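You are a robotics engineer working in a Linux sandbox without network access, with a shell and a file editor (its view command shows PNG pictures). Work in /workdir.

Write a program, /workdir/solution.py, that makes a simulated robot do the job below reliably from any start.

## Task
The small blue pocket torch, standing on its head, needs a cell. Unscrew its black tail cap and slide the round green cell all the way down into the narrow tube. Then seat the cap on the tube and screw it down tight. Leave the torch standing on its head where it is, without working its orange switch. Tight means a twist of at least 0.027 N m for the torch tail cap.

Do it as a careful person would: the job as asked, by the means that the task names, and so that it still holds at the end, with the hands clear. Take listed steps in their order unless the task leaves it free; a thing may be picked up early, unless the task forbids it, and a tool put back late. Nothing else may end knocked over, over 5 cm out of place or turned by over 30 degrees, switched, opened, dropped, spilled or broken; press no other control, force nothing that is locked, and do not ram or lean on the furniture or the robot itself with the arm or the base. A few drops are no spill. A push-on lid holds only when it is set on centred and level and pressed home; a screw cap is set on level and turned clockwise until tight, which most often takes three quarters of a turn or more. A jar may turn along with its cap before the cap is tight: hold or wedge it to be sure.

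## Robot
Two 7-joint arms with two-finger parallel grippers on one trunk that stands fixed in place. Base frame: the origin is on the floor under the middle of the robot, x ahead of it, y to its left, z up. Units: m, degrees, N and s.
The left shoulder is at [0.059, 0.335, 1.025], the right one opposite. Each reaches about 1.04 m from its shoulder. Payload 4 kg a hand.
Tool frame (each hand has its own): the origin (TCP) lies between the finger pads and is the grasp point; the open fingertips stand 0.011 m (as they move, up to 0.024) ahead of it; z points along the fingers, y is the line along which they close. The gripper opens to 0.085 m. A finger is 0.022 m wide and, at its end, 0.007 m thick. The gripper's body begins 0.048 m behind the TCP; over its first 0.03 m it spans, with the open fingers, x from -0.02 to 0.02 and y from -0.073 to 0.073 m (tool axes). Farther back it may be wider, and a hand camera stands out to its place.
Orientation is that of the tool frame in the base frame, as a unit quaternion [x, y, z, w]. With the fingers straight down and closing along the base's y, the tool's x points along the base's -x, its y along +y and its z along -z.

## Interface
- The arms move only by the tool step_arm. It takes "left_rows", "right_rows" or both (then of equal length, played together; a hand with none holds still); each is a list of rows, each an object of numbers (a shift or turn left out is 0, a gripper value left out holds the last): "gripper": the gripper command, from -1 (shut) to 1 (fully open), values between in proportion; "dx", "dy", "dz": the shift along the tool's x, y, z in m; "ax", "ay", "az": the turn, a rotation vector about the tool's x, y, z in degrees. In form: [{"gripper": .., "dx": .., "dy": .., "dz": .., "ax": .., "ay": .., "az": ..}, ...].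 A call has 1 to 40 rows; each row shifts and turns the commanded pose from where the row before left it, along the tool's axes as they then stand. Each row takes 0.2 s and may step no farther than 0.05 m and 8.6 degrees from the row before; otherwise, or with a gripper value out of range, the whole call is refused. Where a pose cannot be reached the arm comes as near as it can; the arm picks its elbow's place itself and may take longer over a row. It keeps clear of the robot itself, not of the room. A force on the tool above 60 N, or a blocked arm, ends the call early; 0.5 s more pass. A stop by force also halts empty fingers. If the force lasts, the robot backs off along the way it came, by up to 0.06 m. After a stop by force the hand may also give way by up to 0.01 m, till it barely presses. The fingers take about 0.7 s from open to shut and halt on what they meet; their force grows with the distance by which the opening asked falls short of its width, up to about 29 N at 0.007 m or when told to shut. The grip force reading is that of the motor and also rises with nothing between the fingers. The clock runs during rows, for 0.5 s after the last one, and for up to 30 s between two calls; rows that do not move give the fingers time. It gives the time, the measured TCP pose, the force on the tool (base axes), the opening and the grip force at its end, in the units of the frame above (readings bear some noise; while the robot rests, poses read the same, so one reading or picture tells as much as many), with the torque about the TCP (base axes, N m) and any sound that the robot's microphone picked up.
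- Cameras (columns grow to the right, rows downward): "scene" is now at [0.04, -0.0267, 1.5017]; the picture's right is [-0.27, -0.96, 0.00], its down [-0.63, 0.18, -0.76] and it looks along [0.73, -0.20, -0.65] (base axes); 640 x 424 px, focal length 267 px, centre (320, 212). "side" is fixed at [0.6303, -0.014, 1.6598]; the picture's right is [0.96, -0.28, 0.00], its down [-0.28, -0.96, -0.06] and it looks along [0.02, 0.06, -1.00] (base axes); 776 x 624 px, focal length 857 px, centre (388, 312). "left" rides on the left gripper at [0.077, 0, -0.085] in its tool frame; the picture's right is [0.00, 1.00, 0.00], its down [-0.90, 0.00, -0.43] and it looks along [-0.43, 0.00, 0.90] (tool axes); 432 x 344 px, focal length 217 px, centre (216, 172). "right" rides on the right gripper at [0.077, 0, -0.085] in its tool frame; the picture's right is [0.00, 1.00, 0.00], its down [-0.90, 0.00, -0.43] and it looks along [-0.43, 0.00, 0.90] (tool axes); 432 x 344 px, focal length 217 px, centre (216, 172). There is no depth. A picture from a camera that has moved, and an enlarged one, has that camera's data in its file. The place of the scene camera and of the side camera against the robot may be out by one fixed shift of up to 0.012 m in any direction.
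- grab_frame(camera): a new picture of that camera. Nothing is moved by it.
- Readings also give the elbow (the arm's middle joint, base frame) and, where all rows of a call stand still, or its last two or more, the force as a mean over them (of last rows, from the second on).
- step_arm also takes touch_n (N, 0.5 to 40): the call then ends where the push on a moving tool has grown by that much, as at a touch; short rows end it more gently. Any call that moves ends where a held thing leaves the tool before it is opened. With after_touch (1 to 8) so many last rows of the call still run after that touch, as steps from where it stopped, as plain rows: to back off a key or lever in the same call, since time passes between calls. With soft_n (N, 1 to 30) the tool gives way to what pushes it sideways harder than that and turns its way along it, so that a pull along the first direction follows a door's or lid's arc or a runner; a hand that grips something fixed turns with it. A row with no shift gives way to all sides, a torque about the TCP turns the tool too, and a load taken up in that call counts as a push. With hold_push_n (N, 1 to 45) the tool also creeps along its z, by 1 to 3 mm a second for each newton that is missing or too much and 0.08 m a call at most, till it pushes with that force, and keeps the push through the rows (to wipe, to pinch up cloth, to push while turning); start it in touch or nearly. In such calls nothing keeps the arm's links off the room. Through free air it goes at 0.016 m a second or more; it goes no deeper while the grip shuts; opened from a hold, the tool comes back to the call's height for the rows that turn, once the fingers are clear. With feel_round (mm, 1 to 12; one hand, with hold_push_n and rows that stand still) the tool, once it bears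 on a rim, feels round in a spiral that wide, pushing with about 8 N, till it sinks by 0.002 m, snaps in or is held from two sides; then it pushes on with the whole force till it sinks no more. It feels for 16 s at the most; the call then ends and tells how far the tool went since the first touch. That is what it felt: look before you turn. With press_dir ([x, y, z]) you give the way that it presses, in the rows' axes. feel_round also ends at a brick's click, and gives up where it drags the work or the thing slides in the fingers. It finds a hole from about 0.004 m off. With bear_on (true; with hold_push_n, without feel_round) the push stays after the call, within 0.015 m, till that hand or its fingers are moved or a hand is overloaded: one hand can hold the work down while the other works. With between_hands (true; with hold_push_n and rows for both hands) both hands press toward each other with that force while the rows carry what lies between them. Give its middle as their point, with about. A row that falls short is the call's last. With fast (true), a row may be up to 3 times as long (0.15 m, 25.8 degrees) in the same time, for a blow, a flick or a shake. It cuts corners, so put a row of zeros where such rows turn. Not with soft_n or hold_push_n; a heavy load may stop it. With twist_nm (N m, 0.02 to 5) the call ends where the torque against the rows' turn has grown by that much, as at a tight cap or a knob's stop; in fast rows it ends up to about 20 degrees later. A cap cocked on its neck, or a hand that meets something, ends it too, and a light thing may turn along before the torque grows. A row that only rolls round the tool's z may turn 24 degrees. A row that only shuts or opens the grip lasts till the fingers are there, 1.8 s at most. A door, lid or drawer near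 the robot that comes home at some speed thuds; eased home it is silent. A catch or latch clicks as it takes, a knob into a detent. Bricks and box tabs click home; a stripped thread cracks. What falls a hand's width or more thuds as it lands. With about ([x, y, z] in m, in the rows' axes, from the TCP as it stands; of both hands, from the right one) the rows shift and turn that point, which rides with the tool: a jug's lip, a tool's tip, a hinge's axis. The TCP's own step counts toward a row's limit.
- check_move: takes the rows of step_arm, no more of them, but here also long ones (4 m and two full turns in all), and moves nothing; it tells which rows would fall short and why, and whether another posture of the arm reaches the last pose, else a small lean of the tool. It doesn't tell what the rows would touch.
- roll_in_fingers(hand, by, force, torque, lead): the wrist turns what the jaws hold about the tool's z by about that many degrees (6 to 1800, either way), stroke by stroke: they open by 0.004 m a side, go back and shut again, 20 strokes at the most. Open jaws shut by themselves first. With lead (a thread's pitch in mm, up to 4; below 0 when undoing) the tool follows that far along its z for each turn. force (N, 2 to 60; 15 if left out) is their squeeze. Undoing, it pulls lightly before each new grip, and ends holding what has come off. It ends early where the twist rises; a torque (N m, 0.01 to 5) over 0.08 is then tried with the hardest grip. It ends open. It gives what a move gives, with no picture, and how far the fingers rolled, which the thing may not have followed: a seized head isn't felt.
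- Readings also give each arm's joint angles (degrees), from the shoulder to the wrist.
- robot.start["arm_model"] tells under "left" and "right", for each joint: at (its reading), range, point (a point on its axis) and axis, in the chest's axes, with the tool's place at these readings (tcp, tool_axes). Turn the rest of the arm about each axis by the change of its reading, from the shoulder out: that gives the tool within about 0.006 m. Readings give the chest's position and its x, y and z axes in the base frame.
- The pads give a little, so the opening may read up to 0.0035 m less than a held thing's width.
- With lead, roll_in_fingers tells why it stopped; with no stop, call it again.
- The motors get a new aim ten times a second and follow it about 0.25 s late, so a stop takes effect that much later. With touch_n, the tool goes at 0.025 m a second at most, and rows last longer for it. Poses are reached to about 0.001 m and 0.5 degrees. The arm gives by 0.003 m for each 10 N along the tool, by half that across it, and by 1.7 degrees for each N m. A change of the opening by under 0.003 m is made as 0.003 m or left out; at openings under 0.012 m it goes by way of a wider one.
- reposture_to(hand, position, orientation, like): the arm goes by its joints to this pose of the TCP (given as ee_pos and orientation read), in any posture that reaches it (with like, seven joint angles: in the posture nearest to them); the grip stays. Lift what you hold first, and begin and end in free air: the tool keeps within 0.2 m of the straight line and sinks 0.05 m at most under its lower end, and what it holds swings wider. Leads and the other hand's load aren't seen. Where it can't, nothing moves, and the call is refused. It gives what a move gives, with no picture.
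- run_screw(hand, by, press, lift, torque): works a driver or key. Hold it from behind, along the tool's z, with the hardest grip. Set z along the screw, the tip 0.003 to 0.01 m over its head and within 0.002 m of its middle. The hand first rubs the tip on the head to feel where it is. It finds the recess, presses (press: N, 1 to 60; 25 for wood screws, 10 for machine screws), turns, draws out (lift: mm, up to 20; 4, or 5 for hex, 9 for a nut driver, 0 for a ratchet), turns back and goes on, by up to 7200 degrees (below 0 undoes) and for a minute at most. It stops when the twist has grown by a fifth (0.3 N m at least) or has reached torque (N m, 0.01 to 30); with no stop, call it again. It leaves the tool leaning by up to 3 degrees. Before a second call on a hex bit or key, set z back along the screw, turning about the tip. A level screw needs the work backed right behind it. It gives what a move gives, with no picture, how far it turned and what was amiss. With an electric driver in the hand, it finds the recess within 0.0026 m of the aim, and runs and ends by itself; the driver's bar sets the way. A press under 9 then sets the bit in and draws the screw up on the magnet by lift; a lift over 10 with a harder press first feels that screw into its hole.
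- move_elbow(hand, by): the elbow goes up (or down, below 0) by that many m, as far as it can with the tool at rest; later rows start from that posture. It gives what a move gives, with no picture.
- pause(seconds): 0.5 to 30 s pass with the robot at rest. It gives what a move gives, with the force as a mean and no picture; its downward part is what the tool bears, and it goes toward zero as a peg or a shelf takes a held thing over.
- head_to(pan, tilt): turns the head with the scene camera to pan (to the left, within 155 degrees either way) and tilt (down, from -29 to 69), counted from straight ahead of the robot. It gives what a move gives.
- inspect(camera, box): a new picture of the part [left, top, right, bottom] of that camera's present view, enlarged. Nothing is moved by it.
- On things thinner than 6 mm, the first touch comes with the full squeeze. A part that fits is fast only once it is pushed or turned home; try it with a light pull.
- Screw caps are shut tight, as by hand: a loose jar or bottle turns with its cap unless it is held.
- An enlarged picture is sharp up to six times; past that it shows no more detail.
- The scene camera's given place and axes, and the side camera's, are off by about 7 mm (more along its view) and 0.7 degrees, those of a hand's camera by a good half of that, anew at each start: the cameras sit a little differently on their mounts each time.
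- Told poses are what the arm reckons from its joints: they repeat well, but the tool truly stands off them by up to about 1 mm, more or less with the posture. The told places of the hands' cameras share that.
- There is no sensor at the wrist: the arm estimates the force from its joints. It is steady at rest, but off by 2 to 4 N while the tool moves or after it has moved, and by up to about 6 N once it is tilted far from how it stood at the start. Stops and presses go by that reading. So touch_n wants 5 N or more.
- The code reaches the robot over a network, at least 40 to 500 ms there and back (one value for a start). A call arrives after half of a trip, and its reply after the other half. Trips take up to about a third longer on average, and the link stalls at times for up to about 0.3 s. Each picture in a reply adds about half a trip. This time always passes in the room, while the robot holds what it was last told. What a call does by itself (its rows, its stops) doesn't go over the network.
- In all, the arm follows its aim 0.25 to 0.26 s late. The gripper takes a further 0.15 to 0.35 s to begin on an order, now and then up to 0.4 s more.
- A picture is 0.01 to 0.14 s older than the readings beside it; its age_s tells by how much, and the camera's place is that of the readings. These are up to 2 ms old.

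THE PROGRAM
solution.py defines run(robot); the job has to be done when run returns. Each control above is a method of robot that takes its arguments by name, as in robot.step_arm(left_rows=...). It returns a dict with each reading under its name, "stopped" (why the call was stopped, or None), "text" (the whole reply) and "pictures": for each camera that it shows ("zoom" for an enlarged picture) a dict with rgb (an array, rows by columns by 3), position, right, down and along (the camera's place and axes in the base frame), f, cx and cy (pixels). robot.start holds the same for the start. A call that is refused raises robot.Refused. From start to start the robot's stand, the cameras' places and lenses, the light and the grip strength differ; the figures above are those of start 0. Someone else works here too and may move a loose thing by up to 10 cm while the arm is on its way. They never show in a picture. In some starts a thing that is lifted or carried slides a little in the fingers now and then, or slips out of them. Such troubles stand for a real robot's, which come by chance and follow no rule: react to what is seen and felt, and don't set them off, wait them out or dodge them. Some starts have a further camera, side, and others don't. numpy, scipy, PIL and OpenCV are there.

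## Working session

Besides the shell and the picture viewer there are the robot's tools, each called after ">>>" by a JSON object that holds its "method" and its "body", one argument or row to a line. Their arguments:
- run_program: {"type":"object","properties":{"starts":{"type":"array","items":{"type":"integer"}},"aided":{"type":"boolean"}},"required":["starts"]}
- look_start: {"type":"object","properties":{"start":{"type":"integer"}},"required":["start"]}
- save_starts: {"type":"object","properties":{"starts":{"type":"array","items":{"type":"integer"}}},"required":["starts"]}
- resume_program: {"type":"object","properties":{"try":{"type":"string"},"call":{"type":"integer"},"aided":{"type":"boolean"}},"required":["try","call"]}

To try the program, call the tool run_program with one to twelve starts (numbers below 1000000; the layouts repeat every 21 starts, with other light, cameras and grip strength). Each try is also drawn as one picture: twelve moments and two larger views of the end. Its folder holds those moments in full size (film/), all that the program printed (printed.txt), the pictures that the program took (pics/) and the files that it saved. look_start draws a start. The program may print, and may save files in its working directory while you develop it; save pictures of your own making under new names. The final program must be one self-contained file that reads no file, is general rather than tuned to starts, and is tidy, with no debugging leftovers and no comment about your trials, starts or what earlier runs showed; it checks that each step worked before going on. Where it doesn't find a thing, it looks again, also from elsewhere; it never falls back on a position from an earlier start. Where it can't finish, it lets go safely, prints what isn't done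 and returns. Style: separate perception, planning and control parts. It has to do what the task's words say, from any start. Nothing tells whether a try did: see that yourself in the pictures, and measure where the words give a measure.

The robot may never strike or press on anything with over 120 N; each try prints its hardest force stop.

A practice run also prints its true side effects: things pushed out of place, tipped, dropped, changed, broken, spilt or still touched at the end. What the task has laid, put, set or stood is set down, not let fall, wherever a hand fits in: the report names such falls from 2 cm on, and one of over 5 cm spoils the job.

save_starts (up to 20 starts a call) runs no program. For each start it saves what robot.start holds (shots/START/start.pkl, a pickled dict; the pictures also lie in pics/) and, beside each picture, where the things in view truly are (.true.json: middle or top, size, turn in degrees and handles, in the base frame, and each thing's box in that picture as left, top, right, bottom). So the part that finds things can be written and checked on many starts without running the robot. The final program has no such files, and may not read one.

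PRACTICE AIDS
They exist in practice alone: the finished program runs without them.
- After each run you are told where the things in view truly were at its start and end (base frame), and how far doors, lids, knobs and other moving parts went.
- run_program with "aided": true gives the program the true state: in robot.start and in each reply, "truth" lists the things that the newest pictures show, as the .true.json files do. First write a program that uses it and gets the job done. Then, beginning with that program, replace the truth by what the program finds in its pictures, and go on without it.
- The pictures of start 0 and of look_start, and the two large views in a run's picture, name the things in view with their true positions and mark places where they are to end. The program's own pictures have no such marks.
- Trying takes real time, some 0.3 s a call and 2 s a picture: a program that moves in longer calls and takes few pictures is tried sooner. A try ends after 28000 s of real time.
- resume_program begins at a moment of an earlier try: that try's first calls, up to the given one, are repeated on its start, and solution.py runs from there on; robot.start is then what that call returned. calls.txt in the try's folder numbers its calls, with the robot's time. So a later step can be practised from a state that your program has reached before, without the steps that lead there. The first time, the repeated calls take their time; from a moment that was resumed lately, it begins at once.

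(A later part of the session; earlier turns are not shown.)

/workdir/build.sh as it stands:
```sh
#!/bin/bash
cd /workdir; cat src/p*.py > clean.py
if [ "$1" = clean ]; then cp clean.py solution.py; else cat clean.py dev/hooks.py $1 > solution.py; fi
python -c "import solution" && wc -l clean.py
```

```bash
cd /workdir; sed -n 251,580p src/p6_job.py
```

```text
        def passes(frame):
            stops = self.route(arm, shifted(frame, LIFT * UP))
            return stops and arm.can_pass(stops + [frame])

        frames = (frame for _, frame in space.placings(arm.kind, [grip], space.free_spots(arm.kind, self.mouth)))
        self.put_down(arm, first(islice(frames, 0, None, 4), passes, f"park the {arm.kind.name}", 16))

    def can_carry(self, arm, kind, grip, goal):
        """Whether there is a way to a grip, and on from there with the part."""
        lifted, load = shifted(grip.frame, LIFT * UP), cylinder_points(grip.held, kind.length, kind.radius)
        there = self.route(arm, shifted(grip.frame, HOVER * UP), grip.opening)
        onward = there and self.workspace(arm, [kind]).route(lifted, goal, grip.width, load)
        return onward and arm.can_pass(there + [grip.frame, lifted] + onward)

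    def rearrange(self, kind):
        """Move or turn a part that can't go to the torch as it lies."""
        for arm, alone in ((self.right, False), (self.right, True), (self.left, True)):
            if alone:
                self.make_way_for(arm)
            self.untwist(arm)
            space, place = self.workspace(arm, [kind]), self.loose[kind]
            spots = [spot for spot in self.workspace(self.right, [kind]).free_spots(kind, self.mouth)
                     if effort(kind, place) > 0.5 or distance(spot[:2], place.centre[:2]) > 0.02]
            for grip, frame in islice(space.placings(kind, space.grips(kind, place), spots), 0, 80, 5):
                if self.can_carry(arm, kind, grip, shifted(frame, LIFT * UP)):
                    self.pick_up(arm, kind, grip)
                    self.put_down(arm, frame)
                    return
        raise NoWay(f"no way was found to take hold of the {kind.name}")

    def fetch(self, kind):
        """Take a part in the right hand; gives the tool's axes that stand it upright over the tube."""
        arm = self.right
        for _ in range(8):
            if kind not in self.loose:
                self.search(kind)
            if not self.steadied:
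                self.make_way_for(arm)
            self.untwist(arm)
            at_torch = self.workspace(arm, [kind, "torch"])
            plans = ((grip, frame) for grip in self.workspace(arm, [kind]).grips(kind, self.loose[kind])
                     for frame in islice(at_torch.deliveries(kind, grip, self.mouth), 0, 3, 2))
            plan = next(((grip, frame) for grip, frame in islice(plans, 6)
                         if self.can_carry(arm, kind, grip, shifted(frame, HOVER * UP))), None)
            if plan is None:
                self.rearrange(kind)
            elif not self.steadied:
                self.steady_torch()
            else:
                self.pick_up(arm, kind, plan[0])
                return plan[1].axes
        raise Setback(f"the {kind.name} couldn't be brought into a handy posture")

    def see_held(self, kind):
        """Measure the part in the right hand against the torch's mouth, with both hands' cameras."""
        believed = from_tool(self.right.frame, self.right.held)
        views = [arm.look((believed.centre + self.mouth) / 2, 0.034) for arm in (self.right, self.left)]
        for view in views if kind is CELL else ():
            view.origin = view.origin + self.misfit(view)
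        seen = from_tool(self.right.frame, self.right.held)
        edges_of, widest = (cell_edges, 0.008) if kind is CELL else (cap_by_fingers_edges, 0.004)
        for reach in (widest, 0.002):
            seen, match = align(views, edges_of, seen, ANYWHERE + turns(self.right.frame.axes[:, 1]), reach)
        if match < 0.28:
            raise Setback(f"the {kind.name} couldn't be made out in the fingers")
        self.right.held = to_tool(self.right.frame, seen)
        return seen

    def bring_over_mouth(self, kind, axes, gap):
        """Carry the held part to the torch, and set it upright and centred so far over the mouth."""
        arm, half = self.right, kind.length / 2
        space, here = self.workspace(arm), from_tool(arm.frame, arm.held).centre
        upright = carrying(arm.held, np.r_[here[:2], self.bench + half + LIFT], axes)
        over = carrying(arm.held, self.mouth + (half + gap + 0.008) * UP, axes)
        ways = [[upright, over]] * int(space.allows(upright, arm.opening, 0.012)) + [[over]]
        routes = (space.tour([arm.frame] + way, arm.opening, arm.load()) for way in ways)
        arm.move(first(routes, lambda stops: stops and arm.can_pass(stops), f"carry the {kind.name}"), step=0.025)
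        target, (offset, lean) = self.mouth + gap * UP, (0.0006, 2.0) if kind is CELL else (0.0009, 4.0)
        for leeway in np.linspace(1.0, 1.75, 6):
            seen = self.see_held(kind)
            end = seen.centre - half * seen.axis
            if distance(end[:2], target[:2]) < leeway * offset and angle_between(seen.axis, UP) < leeway * lean:
                return
            turn = swing(seen.axis, UP)
            arm.move([Frame(target + turn @ (arm.frame.position - end), turn @ arm.frame.axes)], step=0.008)
        raise Setback(f"the {kind.name} couldn't be centred over the tube")

    # ----- the cap on its thread

    def reach_cap(self, undoing, shift=0.0):
        """Choose the strokes, and put the open right hand round the cap where they begin."""
        arm = self.right
        self.untwist(arm)

        def ends(stroke):
            yaws = (stroke.low, stroke.high) if undoing else (stroke.high, stroke.low)
            return [cap_pinch(self.mouth + shift, yaw, stroke.pitch) for yaw in yaws]

        self.stroke = first(self.workspace(arm, ["torch"]).strokes(self.mouth),
                            lambda stroke: arm.can_pass([shifted(ends(stroke)[0], HOVER * UP)] + ends(stroke)),
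                            "turn the cap")
        start = ends(self.stroke)[0]
        self.travel(arm, shifted(start, 0.024 * UP), 0.04)
        if arm.feel_to(start) > 0.003:
            raise Setback("the fingers met something beside the cap")

    def swing_cap(self, yaw):
        """Swing the right hand about the torch's axis, at the height that the cap has on its thread."""
        goal = cap_pinch(self.mouth + self.cap_lift(), yaw, self.stroke.pitch)
        self.right.move([goal], settle=0, pivot=(self.mouth - goal.position) @ goal.axes)

    def cap_lift(self):
        return np.clip(self.undone / 360, 0, 1) * THREAD_PITCH * UP

    def cap_comes_off(self):
        """Pull lightly on the gripped cap; if it stays on, the pull is eased again."""
        arms, held_at = (self.right, self.left), self.right.frame
        before = [arm.reading("ee_pos")[2] for arm in arms]
        self.right.move([shifted(held_at, 0.004 * UP)], step=0.002, settle=2)
        rise = [arm.reading("ee_pos")[2] - height for arm, height in zip(arms, before)]
        if rise[0] - rise[1] > 0.0027:
            return True
        self.right.move([held_at], settle=0)
        return False

    def unscrew(self):
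        """Turn the cap stroke by stroke until it lifts off, and keep it in the hand."""
        arm = self.right
        self.reach_cap(True, self.cap_lift())
        _, low, high = self.stroke
        for _ in range(900 // (high - low)):
            arm.close_on(2 * CAP_RADIUS, "cap")
            self.undone += high - low
            self.swing_cap(high)
            held = to_tool(arm.frame, Place(self.mouth + self.cap_lift() + CAP_HEIGHT / 2 * UP, UP))
            if self.undone > 250 and self.cap_comes_off():
                self.take_up_cap(held)
                return
            arm.open(0.034)
            self.swing_cap(low)
        raise Setback("the cap didn't come off")

    def take_up_cap(self, held):
        arm = self.right
        arm.kind, arm.held, self.capped = CAP, held, False
        if arm.feel_to(shifted(arm.frame, 0.012 * UP), 8.0) > 0.002:
            arm.kind, self.capped = None, True
            raise Setback("the cap still hung on the tube")

    def see_cap(self):
        """The cap on or about the mouth, as both hands' cameras see it, or None."""
        seen = Place(self.mouth + CAP_HEIGHT / 2 * UP + self.cap_lift(), UP)
        views = [arm.look(seen.centre - 0.008 * UP, 0.034) for arm in (self.right, self.left)]
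        for reach in (0.006, 0.003):
            seen, match = align(views, cap_edges, seen, ANYWHERE + turns(*np.eye(3)[:2]), reach)
        return seen if match > 0.35 else None

    def seat_cap(self):
        """Fetch the cap, and set it level on the mouth."""
        arm = self.right
        self.bring_over_mouth(CAP, self.fetch(CAP), CELL_PROUD + 0.003)
        bottom = from_tool(arm.frame, arm.held).centre[2] - CAP_HEIGHT / 2
        if arm.feel_to(shifted(arm.frame, (self.mouth[2] + THREAD_PITCH / 2 - bottom) * UP), 5.0) > 0.003:
            raise Setback("the cap caught above its seat")
        arm.open(0.04)
        self.capped, self.undone = True, 360.0
        arm.move([shifted(arm.frame, 0.024 * UP)], step=0.02)

    def cap_sits_true(self, cap, play):
        off = cap.centre - self.mouth - CAP_HEIGHT / 2 * UP
        return np.hypot(*off[:2]) < 0.003 and off[2] < play and angle_between(cap.axis, UP) < 9

    def see_turn(self):
        """How the gripped cap is turned, and how much shows of the torch's switch."""
        top, switch = self.mouth + CAP_HEIGHT * UP, self.mouth + (SWITCH_HEIGHT - MOUTH_HEIGHT) * UP
        return (flute_wave(self.right.look(top, 0.02), top + self.cap_lift()),
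                switch_area(self.left.look(switch, 0.02), switch))

    def tighten(self, low, high):
        """One stroke in steps of half a flute; tells whether the cap stayed behind or turned the torch."""
        wave, switch = self.see_turn()
        yaws, stayed = np.linspace(high, low, round((high - low) * CAP_FLUTES / 180) + 1), 0
        for before, yaw in zip(yaws, yaws[1:]):
            self.undone -= before - yaw
            self.swing_cap(yaw)
            last, (wave, area) = wave, self.see_turn()
            stayed = stayed + 1 if (wave * np.conj(last)).real > 0.002 else 0
            if (stayed >= 2 and self.undone < -10) or abs(area - switch) > 5:
                return True
        return False

    def screw_down(self):
        """Turn the cap until it is tight; the light grip slips at several times the twist asked for."""
        arm = self.right
        self.reach_cap(False, self.cap_lift())
        _, low, high = self.stroke
        while self.undone > -400:
            arm.close_on(2 * CAP_RADIUS, "cap", lightly=True)
            if self.undone - (high - low) > 50:
                self.undone -= high - low
                self.swing_cap(low)
            elif self.tighten(low, high):
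                self.undone = 0.0
                break
            arm.open(0.034)
            self.swing_cap(high)
        arm.open(0.04)
        arm.move([shifted(arm.frame, 0.024 * UP)], step=0.02)
        return self.undone == 0.0

    # ----- the steps

    def take_cap_off(self):
        self.steady_torch()
        if self.tube_state() == "covered":
            self.capped = True
            self.unscrew()
            self.park(self.right)
            if self.tube_state() == "covered":
                raise Setback("the tube is still covered")
        self.capped = False

    def put_cell_in(self):
        self.steady_torch()
        state = self.tube_state()
        if state == "loaded":
            return
        if state == "covered":
            self.release_torch()
            raise Setback("something lies on the tube")
        arm = self.right
        self.bring_over_mouth(CELL, self.fetch(CELL), 0.004)
        tip = from_tool(arm.frame, arm.held).centre[2] - CELL_LENGTH / 2
        depth = min(hand_bottom(arm.frame, arm.opening) - self.mouth[2] - 0.0015,
                    tip - (self.mouth[2] + CELL_PROUD - CELL_LENGTH))
        if tip - depth + arm.feel_to(shifted(arm.frame, -depth * UP)) > self.mouth[2] - 0.015:
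            raise Setback("the cell caught on the tube")
        arm.open(0.028)
        arm.move([shifted(arm.frame, HOVER * UP)], step=0.02)
        if self.tube_state() != "loaded":
            raise Setback("the cell didn't slide all the way down")

    def put_cap_on(self):
        self.steady_torch()
        if self.tube_state() != "covered":
            self.capped = False
            self.seat_cap()
        else:
            self.undone = self.undone if self.capped else 360.0
            self.capped = True
            self.view_from(self.right, self.mouth, 0.17, 0)
        cap = self.see_cap()
        if cap is None:
            self.release_torch()
            raise Setback("the cap isn't on the tube")
        if not self.cap_sits_true(cap, THREAD_PITCH + 0.0015):
            self.reach_cap(False, cap.centre - self.mouth - CAP_HEIGHT / 2 * UP)
            self.right.close_on(2 * CAP_RADIUS, "cap")
            self.take_up_cap(to_tool(self.right.frame, cap))
            raise Setback("the cap sat askew")
        tight = self.screw_down()
        cap = self.see_cap()
        if not (tight and cap and self.cap_sits_true(cap, 0.0012)):
            self.undone = 0.0
            self.unscrew()
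            raise Setback("the cap didn't run down its thread")

    def clear_hands(self):
        self.stand_back(self.right)
        if self.steadied:
            self.release_torch()
        self.see_torch(self.left)
        self.stand_back(self.left)

    # ----- setbacks

    def withdraw(self, arm):
        """Open an empty hand, and take it away from whatever it is near."""
        arm.open(min(max(arm.opening, arm.reading("width") + 0.012, 0.035), FULL_OPENING))
        if self.mouth is not None and hand_bottom(arm.frame, arm.opening) < self.mouth[2] + 0.03:
            level = attitude(arm.frame.axes, arm.side)[2] > 70
            arm.move([shifted(arm.frame, -0.05 * arm.frame.axes[:, 2] if level else HOVER * UP)], step=0.02)

    def recover(self):
        """After a setback, get each free hand up and empty, with nothing let fall."""
        for arm in (self.right,) if self.steadied else (self.right, self.left):
            if arm.kind:
                arm.move([shifted(arm.frame, 0.012 * UP)], step=0.01)
                self.park(arm)
            self.withdraw(arm)

    def let_go(self):
        """As a last resort, lower what a hand still holds straight down till it rests, and open."""
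        for arm in (self.right, self.left):
            if arm.kind:
                arm.feel_to(shifted(arm.frame, (self.bench - hand_bottom(arm.frame, arm.opening)) * UP), 5.0)
                self.withdraw(arm)

    def attempt(self, step, tries):
        """Try a step, recovering after each setback; tells whether it was done in the end."""
        for _ in range(tries):
            if succeeds(step):
                return True
            succeeds(self.recover)
        return False


def succeeds(action):
    """Run an action; whatever goes wrong in it, the program lives on to let go safely."""
    try:
        action()
    except Exception as trouble:
        print(f"Setback: {trouble}.")
        return False
    return True


def run(robot):
    job = Job(robot)
    steps = [("find the torch", job.survey, 4), ("take the cap off", job.take_cap_off, 6),
             ("put the cell in", job.put_cell_in, 14), ("screw the cap on", job.put_cap_on, 10)]
    undone = []
    for name, step, tries in steps:
        if undone or not job.attempt(step, tries):
            undone.append(name)
    job.attempt(job.let_go, 2)
    if job.mouth is not None and not job.attempt(job.clear_hands, 3):
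        undone.append("clear the hands")
    print(f"Not done: {', '.join(undone)}." if undone else "The cell is in and the cap is tight.")
```

```bash
cd /workdir; cat dev/hooks.py dev/lg.sh dev/show.py dev/lib.py dev/ed.py dev/chaos.py
```

```text
# ======== DEV HOOKS ========
import pickle as _pk, time as _time, functools as _ft, traceback as _tb
np.set_printoptions(precision=1,suppress=True,linewidth=200)
_S=dict(n=0,job=None,truth={},depth=0,views=[])
def _t(): return _S['job'].link.latest['time']
def _note(reply):
    for t in reply.get('truth') or []:
        if not (t['name']=='rechargeable cell' and t['centre'][1]>0.45): _S['truth'][t['name']]=t
def _tr(name):
    t=_S['truth'].get(name); return t and f"{np.array(t['centre'])*1000} y{t.get('yaw')} t{t.get('tilt')}"
def _fmt(v):
    if isinstance(v,Place): return f"{v.centre*1000} ax(y{yaw_of(v.axis):.0f} t{angle_between(v.axis,UP):.1f})"
    if isinstance(v,Frame): return f"F{v.position*1000} {attitude(v.axes,-1)+[30,30,0]}"
    if isinstance(v,Grip): return f"G(y{v.yaw:.0f} p{v.pitch} w{v.width} c{v.cost:.2f})"
    if isinstance(v,Kind): return v.name
    if isinstance(v,Arm): return v.name
    if isinstance(v,np.ndarray): return str(v*1000) if v.ndim==1 else '[..]'
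    if isinstance(v,float): return f"{v:.4g}"
    if callable(v): return ''
    if isinstance(v,View): return f"v{v.n}"
    return str(v)[:40]
_vi=View.__init__
def _vinit(s,picture,origin=None,axes=None):
    _vi(s,picture,origin,axes); _S['n']+=1; s.n=_S['n']
    _pk.dump(dict(pic={k:v for k,v in picture.items() if k!='rgb'},png=cv2.imencode('.png',np.asarray(picture['rgb']))[1],origin=s.origin,axes=s.axes,truth=dict(_S['truth']),
        mouth=_S['job'] and _S['job'].mouth,arms=_S['job'] and {a.name:(tuple(a.frame),a.opening,a.held and tuple(a.held)) for a in (_S['job'].left,_S['job'].right)}),open(f'v{s.n:03d}.pkl','wb'))
View.__init__=_vinit
_al=align
def align(views,edges_of,place,freedom,reach=0.003):
    out=_al(views,edges_of,place,freedom,reach); _S['last']=out
    _S['views'].append(([v.n for v in views],[v.origin for v in views],edges_of.__name__,tuple(out[0]),out[1],_S.get('fn')))
    return out
def _wrap(cls,name,extra=None):
    f=getattr(cls,name)
    def g(s,*a,**k):
        t0=_time.process_time(); _S['depth']+=1; old=_S.get('fn'); _S['fn']=name; r='EXC'
        try:
            r=f(s,*a,**k); return r
        finally:
            _S['depth']-=1; _S['fn']=old
            print(f"{_t():6.1f} {' '*_S['depth']}{name}({' '.join(map(_fmt,a))}) -> {_fmt(r)} {extra(s,*a) if extra and not (isinstance(r,str) and r=='EXC') else ''} v{_S['n']} cpu{_time.process_time()-t0:.1f}")
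    setattr(cls,name,g)
_N={'cap':'torch tail cap','cell':'rechargeable cell'}
_q=lambda: f"q{_S['last'][1]:.2f}"
_wrap(Job,'search_torch'); _wrap(Job,'see_torch',lambda s,a:f"{s.mouth*1000} {_q()} T {_tr('pocket torch')}")
_wrap(Job,'study',lambda s,a,k,n:f"{_fmt(s.loose.get(k))} T {_tr(_N[k.name])}")
_wrap(Job,'see_held',lambda s,k:f"{_q()} off {(from_tool(s.right.frame,s.right.held).centre-s.mouth)*1000} T {_tr(_N[k.name])}")
_wrap(Job,'see_cap',lambda s:f"{_q()} off {(_S['last'][0].centre-s.mouth)*1000} T {_tr(_N['cap'])}")
_st=Job.see_turn
def _see_turn(s):
    w,a=_st(s); print(f"{_t():6.1f}   turn undone {s.undone:.0f} ph {np.degrees(np.angle(w))/20:.1f}/{abs(w):.2f} area {a:.1f} w {s.right.reading('width')} tq {s.right.reading('wrist_torque')[2]} {s.left.reading('wrist_torque')[2]} T {_S['truth'].get('pocket torch',{}).get('yaw')} cap {_S['truth'].get(_N['cap'],{}).get('yaw')} v{_S['n']}"); return w,a
Job.see_turn=_see_turn
_J=lambda a:np.round(a.reading('joint angles')[2:]).astype(int).tolist()
_el=lambda s,*a:f"el {s.left.reading('elbow')[2]:.2f} {s.right.reading('elbow')[2]:.2f} R{_J(s.right)}"+('' if s.steadied else f" L{_J(s.left)}")
for _n in ('survey','view_from','unscrew','bring_over_mouth','screw_down','pick_up','put_down','clear_hands'): _wrap(Job,_n,_el)
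_wrap(Job,'tube_state',lambda s:_q()+f" {(_S['last'][0].centre-s.mouth)*1000}")
for _n in ('search','rearrange','cap_comes_off','release_torch'): _wrap(Job,_n)
_wrap(Job,'reach_cap',lambda s,*a:str(s.stroke)); _wrap(Arm,'feel_to')
for _n in ('hollow_look',):
    def _mk(f):
        def g(*a):
            r=f(*a); print(f"         {f.__name__} v{a[0].n} {r:.3f}"); return r
        return g
    globals()[_n]=_mk(globals()[_n])
_ji=Job.__init__
def _jinit(s,robot): _S['job']=None; _ji(s,robot); _S['job']=s
Job.__init__=_jinit
class _Robot:
    def __init__(s,r): s._r=r; s.start=r.start; s.Refused=r.Refused; _note(r.start)
    def __getattr__(s,n):
        def g(**k):
            r=getattr(s._r,n)(**k); _note(r)
            if n=='check_move' and 'every row' not in r['text']: print('        check_move:',r['text'][:150].replace('\n',' '))
            if r.get('stopped') and 'as much as' not in r['stopped']: print('        stopped:',r['stopped'][:110])
            for l in r['text'].split('\n'):
                if 'sound' in l or 'heard' in l: print('        ',l[:100])
            return r
        return g
def succeeds(action):
    try: action()
    except Exception as trouble:
        print(f"Setback: {trouble}.")
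        if not isinstance(trouble,Setback): print(_tb.format_exc()[-900:])
        return False
    return True
_wrap(Arm,'go_home')
_run=run
def run(robot):
    import sys,io
    real=sys.stdout; buf=io.StringIO(); sys.stdout=buf
    try: (globals().get('scenario') or _run)(_Robot(robot))
    except Exception: print(_tb.format_exc())
    finally:
        sys.stdout=real; open('log.txt','w').write(buf.getvalue()); _pk.dump(_S['views'],open('fits.pkl','wb'))
        L=buf.getvalue().split('\n'); print(sum(l.startswith('Setback') for l in L),'setbacks;',L[-2][:150])
#!/bin/bash
# lg.sh run from_pattern nlines
sed -n "/${2:-DROP}/,\$p" /workdir/runs/$1/log.txt | grep -v -E "turn undone|tube_state|feel_to.* -> 0 |see_torch\(.*-> 0.00|hollow|reach_cap" | sed -E 's/ cpu[0-9.]+//; s/-> None//; s/ +/ /g' | cut -c1-150 | head -${3:-40}
from lib import *
# usage: show.py z run:n,n ...   (last fit that used just these views)
z=float(sys.argv[1]); ims=[]
for a in sys.argv[2:]:
    run,ns=a.split(':'); ns=[int(x) for x in ns.split(',')]
    F=[f for f in fits(run) if f[0]==ns]
    f=F[-1] if F else None
    if f and len(ns)==1: f=max(F,key=lambda f:f[4]) if F[-1][5] in('study',) else f
    for i,n in enumerate(ns):
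        v=V(run,n)
        if f:
            v.origin=f[1][i]; im=overlay(v,globals()[f[2]](Place(*f[3]),v.origin),z)
        else: im=overlay(v,[],z)
        cv2.putText(im,f"{run} v{n} "+(f"{f[2]} q{f[4]:.2f}" if f else ''),(4,14),0,0.45,(255,0,0),1); ims.append(im)
tile(ims,min(len(ims),max(1,int(1800/(432*z)))))
import pickle,glob,sys,os,json
def _load(*parts):
    g={}
    exec(compile(''.join(open(f).read() for f in sorted(glob.glob('/workdir/src/p*.py')) if not parts or any(p in f for p in parts)),'src','exec'),g); return g
globals().update({k:v for k,v in _load().items() if not k.startswith('__')})
np.set_printoptions(precision=2,suppress=True,linewidth=200)
def pic(f): return pickle.load(open(f,'rb'))['pic']
def overlay(view,edges,z=2,reach=None):
    im=cv2.resize((np.clip(view.rgb*200,0,255)).astype(np.uint8)[...,::-1],None,fx=z,fy=z,interpolation=cv2.INTER_CUBIC)
    for e in edges:
        n,o,w=find_edge(view,e,reach or 0.0006)
        for p,ww,oo in zip(view.project(e.points),w,o):
            q=(p+0.5)*z-0.5
            if np.abs(q).max()<1e4: cv2.circle(im,(int(q[0]*16),int(q[1]*16)),24,(0,255,255) if ww>0.5 else (0,0,255),-1,cv2.LINE_AA,4)
    return im
def tile(ims,cols,out='/workdir/viz/m.png'):
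    H=max(i.shape[0] for i in ims);W=max(i.shape[1] for i in ims)
    ims=[cv2.copyMakeBorder(i,0,H-i.shape[0],0,W-i.shape[1],0) for i in ims]
    while len(ims)%cols: ims.append(np.zeros_like(ims[0]))
    cv2.imwrite(out,np.vstack([np.hstack(ims[i:i+cols]) for i in range(0,len(ims),cols)]))

def V(run,n):
    d=pickle.load(open(f'/workdir/runs/{run}/v{n:03d}.pkl','rb')); p=dict(d['pic']); p['rgb']=cv2.imdecode(d['png'],1); v=View(p,d['origin'],d['axes']); v.d=d; return v
def fits(run): return pickle.load(open(f'/workdir/runs/{run}/fits.pkl','rb'))
def sub(f,*pairs):
    f='/workdir/'+f; s=open(f).read()
    for a,b in pairs:
        if isinstance(a,tuple):
            i=s.index(a[0]); j=s.index(a[1],i) if a[1] else len(s); s=s[:i]+b+s[j:]
        else:
            assert s.count(a)==1,(a,s.count(a)); s=s.replace(a,b)
    open(f,'w').write(s)

# ---- dev scenario: let go of the part on purpose, a few times, to exercise the recoveries
def scenario(robot):
    rng=np.random.default_rng(int(abs(robot.start['right_ee_pos'][0]*1e4+robot.start['left_ee_pos'][1]*7e4))+SEED)
    left={CELL:DROPS[0],CAP:DROPS[1]}
    orig=Job.bring_over_mouth
    def bring(s,kind,axes,gap):
        arm=s.right
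        if left[kind]<=0: return orig(s,kind,axes,gap)
        left[kind]-=1
        s.lost_at[kind]=from_tool(arm.frame,arm.held).centre
        arm.move([shifted(arm.frame,0.012*UP)])
        for _ in range(300):
            ax=tool_axes(rng.uniform(-180,180),rng.uniform(-60,60))
            if abs(wrapped(yaw_of(ax[:,2])-40))>70: continue
            if kind is CELL and rng.random()<0.5 and abs((ax@arm.held.axis)[2])<0.99: continue
            spot=s.mouth+rng.uniform(0.03,0.11)*heading(rng.uniform(-180,0))
            spot[2]=s.bench+kind.length/2+rng.uniform(0.004,HIGH)
            goal=carrying(arm.held,spot,ax)
            sp=s.workspace(arm)
            if not(sp.allows(goal,0.045,0.008) and sp.room(goal,0.045,arm.load())[0]>0.006): continue
            stops=s.route(arm,goal)
            if stops and arm.can_pass(stops): break
        arm.move(stops,step=0.025); print('   DROP',kind.name,_fmt(from_tool(arm.frame,arm.held)))
        arm.open(0.04)
        raise Setback("dropped on purpose")
    Job.bring_over_mouth=bring
    _run(robot)
SEED=0; DROPS=(2,2); HIGH=0.06
_att=Job.attempt
Job.attempt=lambda s,step,tries:_att(s,step,min(tries,7))
```

```bash
cd /workdir; ./build.sh clean
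```

```text
1546 clean.py
```

>>> {"method": "run_program", "body": {
  "starts": [8,9,10]
}}

```text
start 8: the program ran to its end; ended at 296 s after 227 calls; force stops 0; side effects: none; picture: runs/026_start8/film.png
truly, at the start (base frame, m): pocket torch middle [0.73, 0.05, 0.798], turned -90.0 degrees; rechargeable cell middle [0.71, -0.1, 0.767], turned 90.0 degrees; pocket torch tube top [0.73, 0.05, 0.79], turned -90.0 degrees; torch tail cap middle [0.73, 0.05, 0.844], turned -90.0 degrees; pocket torch switch middle [0.715, 0.05, 0.802], slid to -0.0 (shut 0.0, open 0.006)
truly, at the end (base frame, m): pocket torch middle [0.73, 0.05, 0.798], turned -88.0 degrees; rechargeable cell middle [0.73, 0.05, 0.815], turned 152.0 degrees; pocket torch tube top [0.73, 0.05, 0.79], turned -88.0 degrees; torch tail cap middle [0.73, 0.05, 0.844], turned -74.0 degrees; pocket torch switch middle [0.714, 0.049, 0.802], slid to -0.0 (shut 0.0, open 0.006); stylus middle [0.87, -0.351, 0.764], turned 75.0 degrees; torch reflector middle [0.961, -0.207, 0.777], turned -58.0 degrees; cell tester sliding contact middle [0.94, 0.445, 0.79], slid to 0.0 (shut 0.0, open 0.012); treble knob middle [0.899, 0.102, 0.771], turned to 50.0 degrees (shut -135.0, open 135.0); cell tester middle [0.96, 0.405, 0.776], turned -90.0 degrees; bass knob middle [0.904, 0.083, 0.771], turned to -0.0 degrees (shut -135.0, open 135.0); black lamp wire middle [0.989, -0.187, 0.782]; sponge middle [0.72, 0.65, 0.776]; red clip jaw middle [0.98, -0.129, 0.767], turned to -0.0 degrees (shut 0.0, open 14.0); yellow lamp wire middle [0.995, -0.197, 0.779]; red clip middle [0.979, -0.129, 0.764], turned 164.0 degrees
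truly, parts that move: pocket torch switch slides from 0 (shut) to 6 (open) mm: -0 at the start, -0 to -0 on the way, -0 at the end; volume knob turns from 0 (shut) to 270 (open) degrees: 70 at the start, 70 to 70 on the way, 70 at the end; bass knob turns from -135 (shut) to 135 (open) degrees: -0 at the start, -0 to -0 on the way, -0 at the end; treble knob turns from -135 (shut) to 135 (open) degrees: 50 at the start, 50 to 50 on the way, 50 at the end; red clip jaw turns from 0 (shut) to 14 (open) degrees: -0 at the start, -0 to -0 on the way, -0 at the end; small black clip jaw turns from 0 (shut) to 14 (open) degrees: -0 at the start, -0 to -0 on the way, -0 at the end; cell tester sliding contact slides from 0 (shut) to 12 (open) mm: 0 at the start, 0 to 0 on the way, 0 at the end
Setback: the cell couldn't be made out in the fingers.
Setback: the cell couldn't be centred over the tube.
The cell is in and the cap is tight.

start 9: the program ran to its end; ended at 330 s after 248 calls; force stops 0; side effects: none; picture: runs/026_start9/film.png
truly, at the start (base frame, m): pocket torch middle [0.73, 0.1, 0.798], turned -90.0 degrees; rechargeable cell middle [0.71, -0.05, 0.767], turned 90.0 degrees; pocket torch tube top [0.73, 0.1, 0.79], turned -90.0 degrees; torch tail cap middle [0.73, 0.1, 0.844], turned -90.0 degrees; pocket torch switch middle [0.715, 0.1, 0.802], slid to -0.0 (shut 0.0, open 0.006)
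truly, at the end (base frame, m): pocket torch middle [0.73, 0.1, 0.798], turned -94.0 degrees; rechargeable cell middle [0.729, 0.1, 0.815], turned -147.0 degrees; pocket torch tube top [0.73, 0.1, 0.79], turned -94.0 degrees; torch tail cap middle [0.73, 0.1, 0.844], turned -79.0 degrees; pocket torch switch middle [0.715, 0.102, 0.802], slid to -0.0 (shut 0.0, open 0.006); stylus middle [0.87, -0.301, 0.764], turned 75.0 degrees; torch reflector middle [0.961, -0.157, 0.777], turned -58.0 degrees; treble knob middle [0.899, 0.152, 0.771], turned to 50.0 degrees (shut -135.0, open 135.0); cell tester middle [0.96, 0.455, 0.776], turned -90.0 degrees; bass knob middle [0.904, 0.133, 0.771], turned to -0.0 degrees (shut -135.0, open 135.0); black lamp wire middle [0.989, -0.137, 0.782]; red clip jaw middle [0.98, -0.079, 0.767], turned to -0.0 degrees (shut 0.0, open 14.0); yellow lamp wire middle [0.995, -0.147, 0.779]; sponge middle [0.72, 0.7, 0.776]; red clip middle [0.979, -0.079, 0.764], turned 164.0 degrees; red lamp wire middle [0.998, -0.15, 0.781]
truly, parts that move: pocket torch switch slides from 0 (shut) to 6 (open) mm: -0 at the start, -0 to -0 on the way, -0 at the end; bass knob turns from -135 (shut) to 135 (open) degrees: -0 at the start, -0 to -0 on the way, -0 at the end; volume knob turns from 0 (shut) to 270 (open) degrees: 70 at the start, 70 to 70 on the way, 70 at the end; treble knob turns from -135 (shut) to 135 (open) degrees: 50 at the start, 50 to 50 on the way, 50 at the end; red clip jaw turns from 0 (shut) to 14 (open) degrees: -0 at the start, -0 to -0 on the way, -0 at the end; small black clip jaw turns from 0 (shut) to 14 (open) degrees: -0 at the start, -0 to -0 on the way, -0 at the end
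Setback: the cell wasn't where it had been.
Setback: the cap sat askew.
Setback: the cap caught above its seat.
The cell is in and the cap is tight.

start 10: the program ran to its end; ended at 266 s after 168 calls; force stops 0; side effects: none; picture: runs/026_start10/film.png
truly, at the start (base frame, m): pocket torch middle [0.68, 0.1, 0.798], turned -90.0 degrees; rechargeable cell middle [0.66, -0.05, 0.767], turned 90.0 degrees; pocket torch tube top [0.68, 0.1, 0.79], turned -90.0 degrees; torch tail cap middle [0.68, 0.1, 0.844], turned -90.0 degrees; pocket torch switch middle [0.665, 0.1, 0.802], slid to -0.0 (shut 0.0, open 0.006); stylus middle [0.82, -0.301, 0.764], turned 75.0 degrees; treble knob middle [0.849, 0.152, 0.771], turned to 50.0 degrees (shut -135.0, open 135.0); bass knob middle [0.854, 0.133, 0.771], turned to -0.0 degrees (shut -135.0, open 135.0)
truly, at the end (base frame, m): pocket torch middle [0.68, 0.1, 0.798], turned -89.0 degrees; rechargeable cell middle [0.68, 0.101, 0.815], turned 152.0 degrees; pocket torch tube top [0.68, 0.1, 0.79], turned -89.0 degrees; torch tail cap middle [0.68, 0.1, 0.844], turned -75.0 degrees; pocket torch switch middle [0.665, 0.1, 0.802], slid to -0.0 (shut 0.0, open 0.006); stylus middle [0.82, -0.301, 0.764], turned 75.0 degrees; torch reflector middle [0.911, -0.157, 0.777], turned -58.0 degrees; treble knob middle [0.849, 0.152, 0.771], turned to 50.0 degrees (shut -135.0, open 135.0); cell tester middle [0.91, 0.455, 0.776], turned -90.0 degrees; bass knob middle [0.854, 0.133, 0.771], turned to -0.0 degrees (shut -135.0, open 135.0); black lamp wire middle [0.939, -0.137, 0.782]; red clip jaw middle [0.93, -0.079, 0.767], turned to -0.0 degrees (shut 0.0, open 14.0); sponge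 middle [0.67, 0.7, 0.776]; yellow lamp wire middle [0.945, -0.147, 0.779]; red clip middle [0.929, -0.079, 0.764], turned 164.0 degrees; red lamp wire middle [0.948, -0.15, 0.781]
truly, parts that move: pocket torch switch slides from 0 (shut) to 6 (open) mm: -0 at the start, -0 to -0 on the way, -0 at the end; treble knob turns from -135 (shut) to 135 (open) degrees: 50 at the start, 50 to 50 on the way, 50 at the end; bass knob turns from -135 (shut) to 135 (open) degrees: -0 at the start, -0 to -0 on the way, -0 at the end; volume knob turns from 0 (shut) to 270 (open) degrees: 70 at the start, 70 to 70 on the way, 70 at the end; red clip jaw turns from 0 (shut) to 14 (open) degrees: -0 at the start, -0 to -0 on the way, -0 at the end; small black clip jaw turns from 0 (shut) to 14 (open) degrees: -0 at the start, -0 to -0 on the way, -0 at the end
The cell is in and the cap is tight.
```

```bash
cd /workdir; cp clean.py dev/fallback_026.py; ./build.sh; cd dev; python show.py 1.4 025_start3:43 025_start3:45 025_start3:48 025_start3:53 025_start3:79 025_start3:82
```

```text
1546 clean.py
```

View /workdir/viz/m.png

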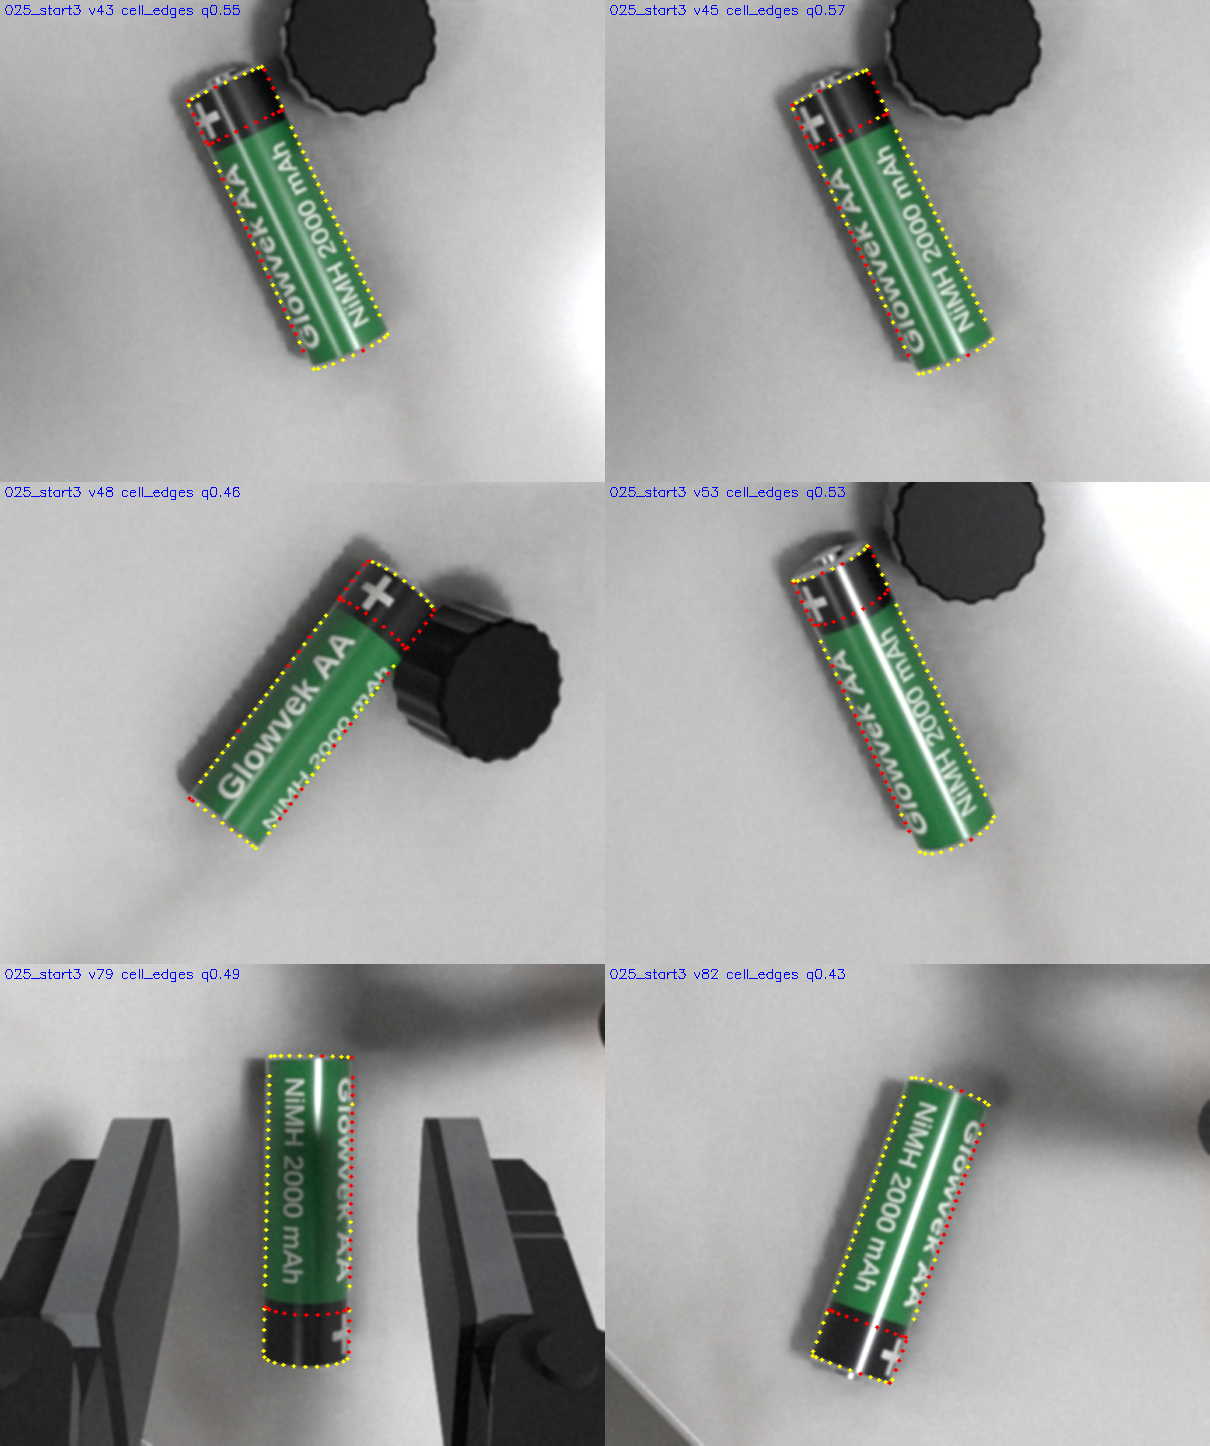

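>>> {"method": "run_program", "body": {
  "starts": [8,9],
  "aided": true
}}

```text
start 8: the program ran to its end; ended at 246 s after 191 calls; force stops 0; side effects: none; picture: runs/027_start8/film.png
truly, at the start (base frame, m): pocket torch middle [0.73, 0.05, 0.798], turned -90.0 degrees; rechargeable cell middle [0.71, -0.1, 0.767], turned 90.0 degrees; pocket torch tube top [0.73, 0.05, 0.79], turned -90.0 degrees; torch tail cap middle [0.73, 0.05, 0.844], turned -90.0 degrees; pocket torch switch middle [0.715, 0.05, 0.802], slid to -0.0 (shut 0.0, open 0.006)
truly, at the end (base frame, m): pocket torch middle [0.73, 0.05, 0.798], turned -88.0 degrees; rechargeable cell middle [0.73, 0.051, 0.815], turned 137.0 degrees; pocket torch tube top [0.73, 0.05, 0.79], turned -88.0 degrees; torch tail cap middle [0.73, 0.05, 0.844], turned -73.0 degrees; pocket torch switch middle [0.715, 0.05, 0.802], slid to -0.0 (shut 0.0, open 0.006); stylus middle [0.87, -0.351, 0.764], turned 75.0 degrees; torch reflector middle [0.961, -0.207, 0.777], turned -58.0 degrees; cell tester sliding contact middle [0.94, 0.445, 0.79], slid to 0.0 (shut 0.0, open 0.012); treble knob middle [0.899, 0.102, 0.771], turned to 50.0 degrees (shut -135.0, open 135.0); cell tester middle [0.96, 0.405, 0.776], turned -90.0 degrees; bass knob middle [0.904, 0.083, 0.771], turned to -0.0 degrees (shut -135.0, open 135.0); black lamp wire middle [0.989, -0.187, 0.782]; sponge middle [0.72, 0.65, 0.776]; red clip jaw middle [0.98, -0.129, 0.767], turned to -0.0 degrees (shut 0.0, open 14.0); yellow lamp wire middle [0.995, -0.197, 0.779]; red clip middle [0.979, -0.129, 0.764], turned 164.0 degrees
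truly, parts that move: pocket torch switch slides from 0 (shut) to 6 (open) mm: -0 at the start, -0 to -0 on the way, -0 at the end; volume knob turns from 0 (shut) to 270 (open) degrees: 70 at the start, 70 to 70 on the way, 70 at the end; bass knob turns from -135 (shut) to 135 (open) degrees: -0 at the start, -0 to -0 on the way, -0 at the end; treble knob turns from -135 (shut) to 135 (open) degrees: 50 at the start, 50 to 50 on the way, 50 at the end; red clip jaw turns from 0 (shut) to 14 (open) degrees: -0 at the start, -0 to -0 on the way, -0 at the end; small black clip jaw turns from 0 (shut) to 14 (open) degrees: -0 at the start, -0 to -0 on the way, -0 at the end; cell tester sliding contact slides from 0 (shut) to 12 (open) mm: 0 at the start, 0 to 0 on the way, 0 at the end
1 setbacks; The cell is in and the cap is tight.

start 9: the program ran to its end; ended at 250 s after 177 calls; force stops 0; side effects: none; picture: runs/027_start9/film.png
truly, at the start (base frame, m): pocket torch middle [0.73, 0.1, 0.798], turned -90.0 degrees; rechargeable cell middle [0.71, -0.05, 0.767], turned 90.0 degrees; pocket torch tube top [0.73, 0.1, 0.79], turned -90.0 degrees; torch tail cap middle [0.73, 0.1, 0.844], turned -90.0 degrees; pocket torch switch middle [0.715, 0.1, 0.802], slid to -0.0 (shut 0.0, open 0.006)
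truly, at the end (base frame, m): pocket torch middle [0.729, 0.1, 0.798], turned -93.0 degrees; rechargeable cell middle [0.729, 0.102, 0.815], turned 135.0 degrees; pocket torch tube top [0.729, 0.1, 0.79], turned -93.0 degrees; torch tail cap middle [0.729, 0.1, 0.844], turned -77.0 degrees; pocket torch switch middle [0.714, 0.101, 0.802], slid to -0.0 (shut 0.0, open 0.006); stylus middle [0.87, -0.301, 0.764], turned 75.0 degrees; torch reflector middle [0.961, -0.157, 0.777], turned -58.0 degrees; treble knob middle [0.899, 0.152, 0.771], turned to 50.0 degrees (shut -135.0, open 135.0); cell tester middle [0.96, 0.455, 0.776], turned -90.0 degrees; bass knob middle [0.904, 0.133, 0.771], turned to -0.0 degrees (shut -135.0, open 135.0); black lamp wire middle [0.989, -0.137, 0.782]; sponge middle [0.72, 0.7, 0.776]; red clip jaw middle [0.98, -0.079, 0.767], turned to -0.0 degrees (shut 0.0, open 14.0); yellow lamp wire middle [0.995, -0.147, 0.779]; red clip middle [0.979, -0.079, 0.764], turned 164.0 degrees; red lamp wire middle [0.998, -0.15, 0.781]
truly, parts that move: pocket torch switch slides from 0 (shut) to 6 (open) mm: -0 at the start, -0 to -0 on the way, -0 at the end; bass knob turns from -135 (shut) to 135 (open) degrees: -0 at the start, -0 to -0 on the way, -0 at the end; volume knob turns from 0 (shut) to 270 (open) degrees: 70 at the start, 70 to 70 on the way, 70 at the end; treble knob turns from -135 (shut) to 135 (open) degrees: 50 at the start, 50 to 50 on the way, 50 at the end; red clip jaw turns from 0 (shut) to 14 (open) degrees: -0 at the start, -0 to -0 on the way, -0 at the end; small black clip jaw turns from 0 (shut) to 14 (open) degrees: -0 at the start, -0 to -0 on the way, -0 at the end
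1 setbacks; The cell is in and the cap is tight.
```

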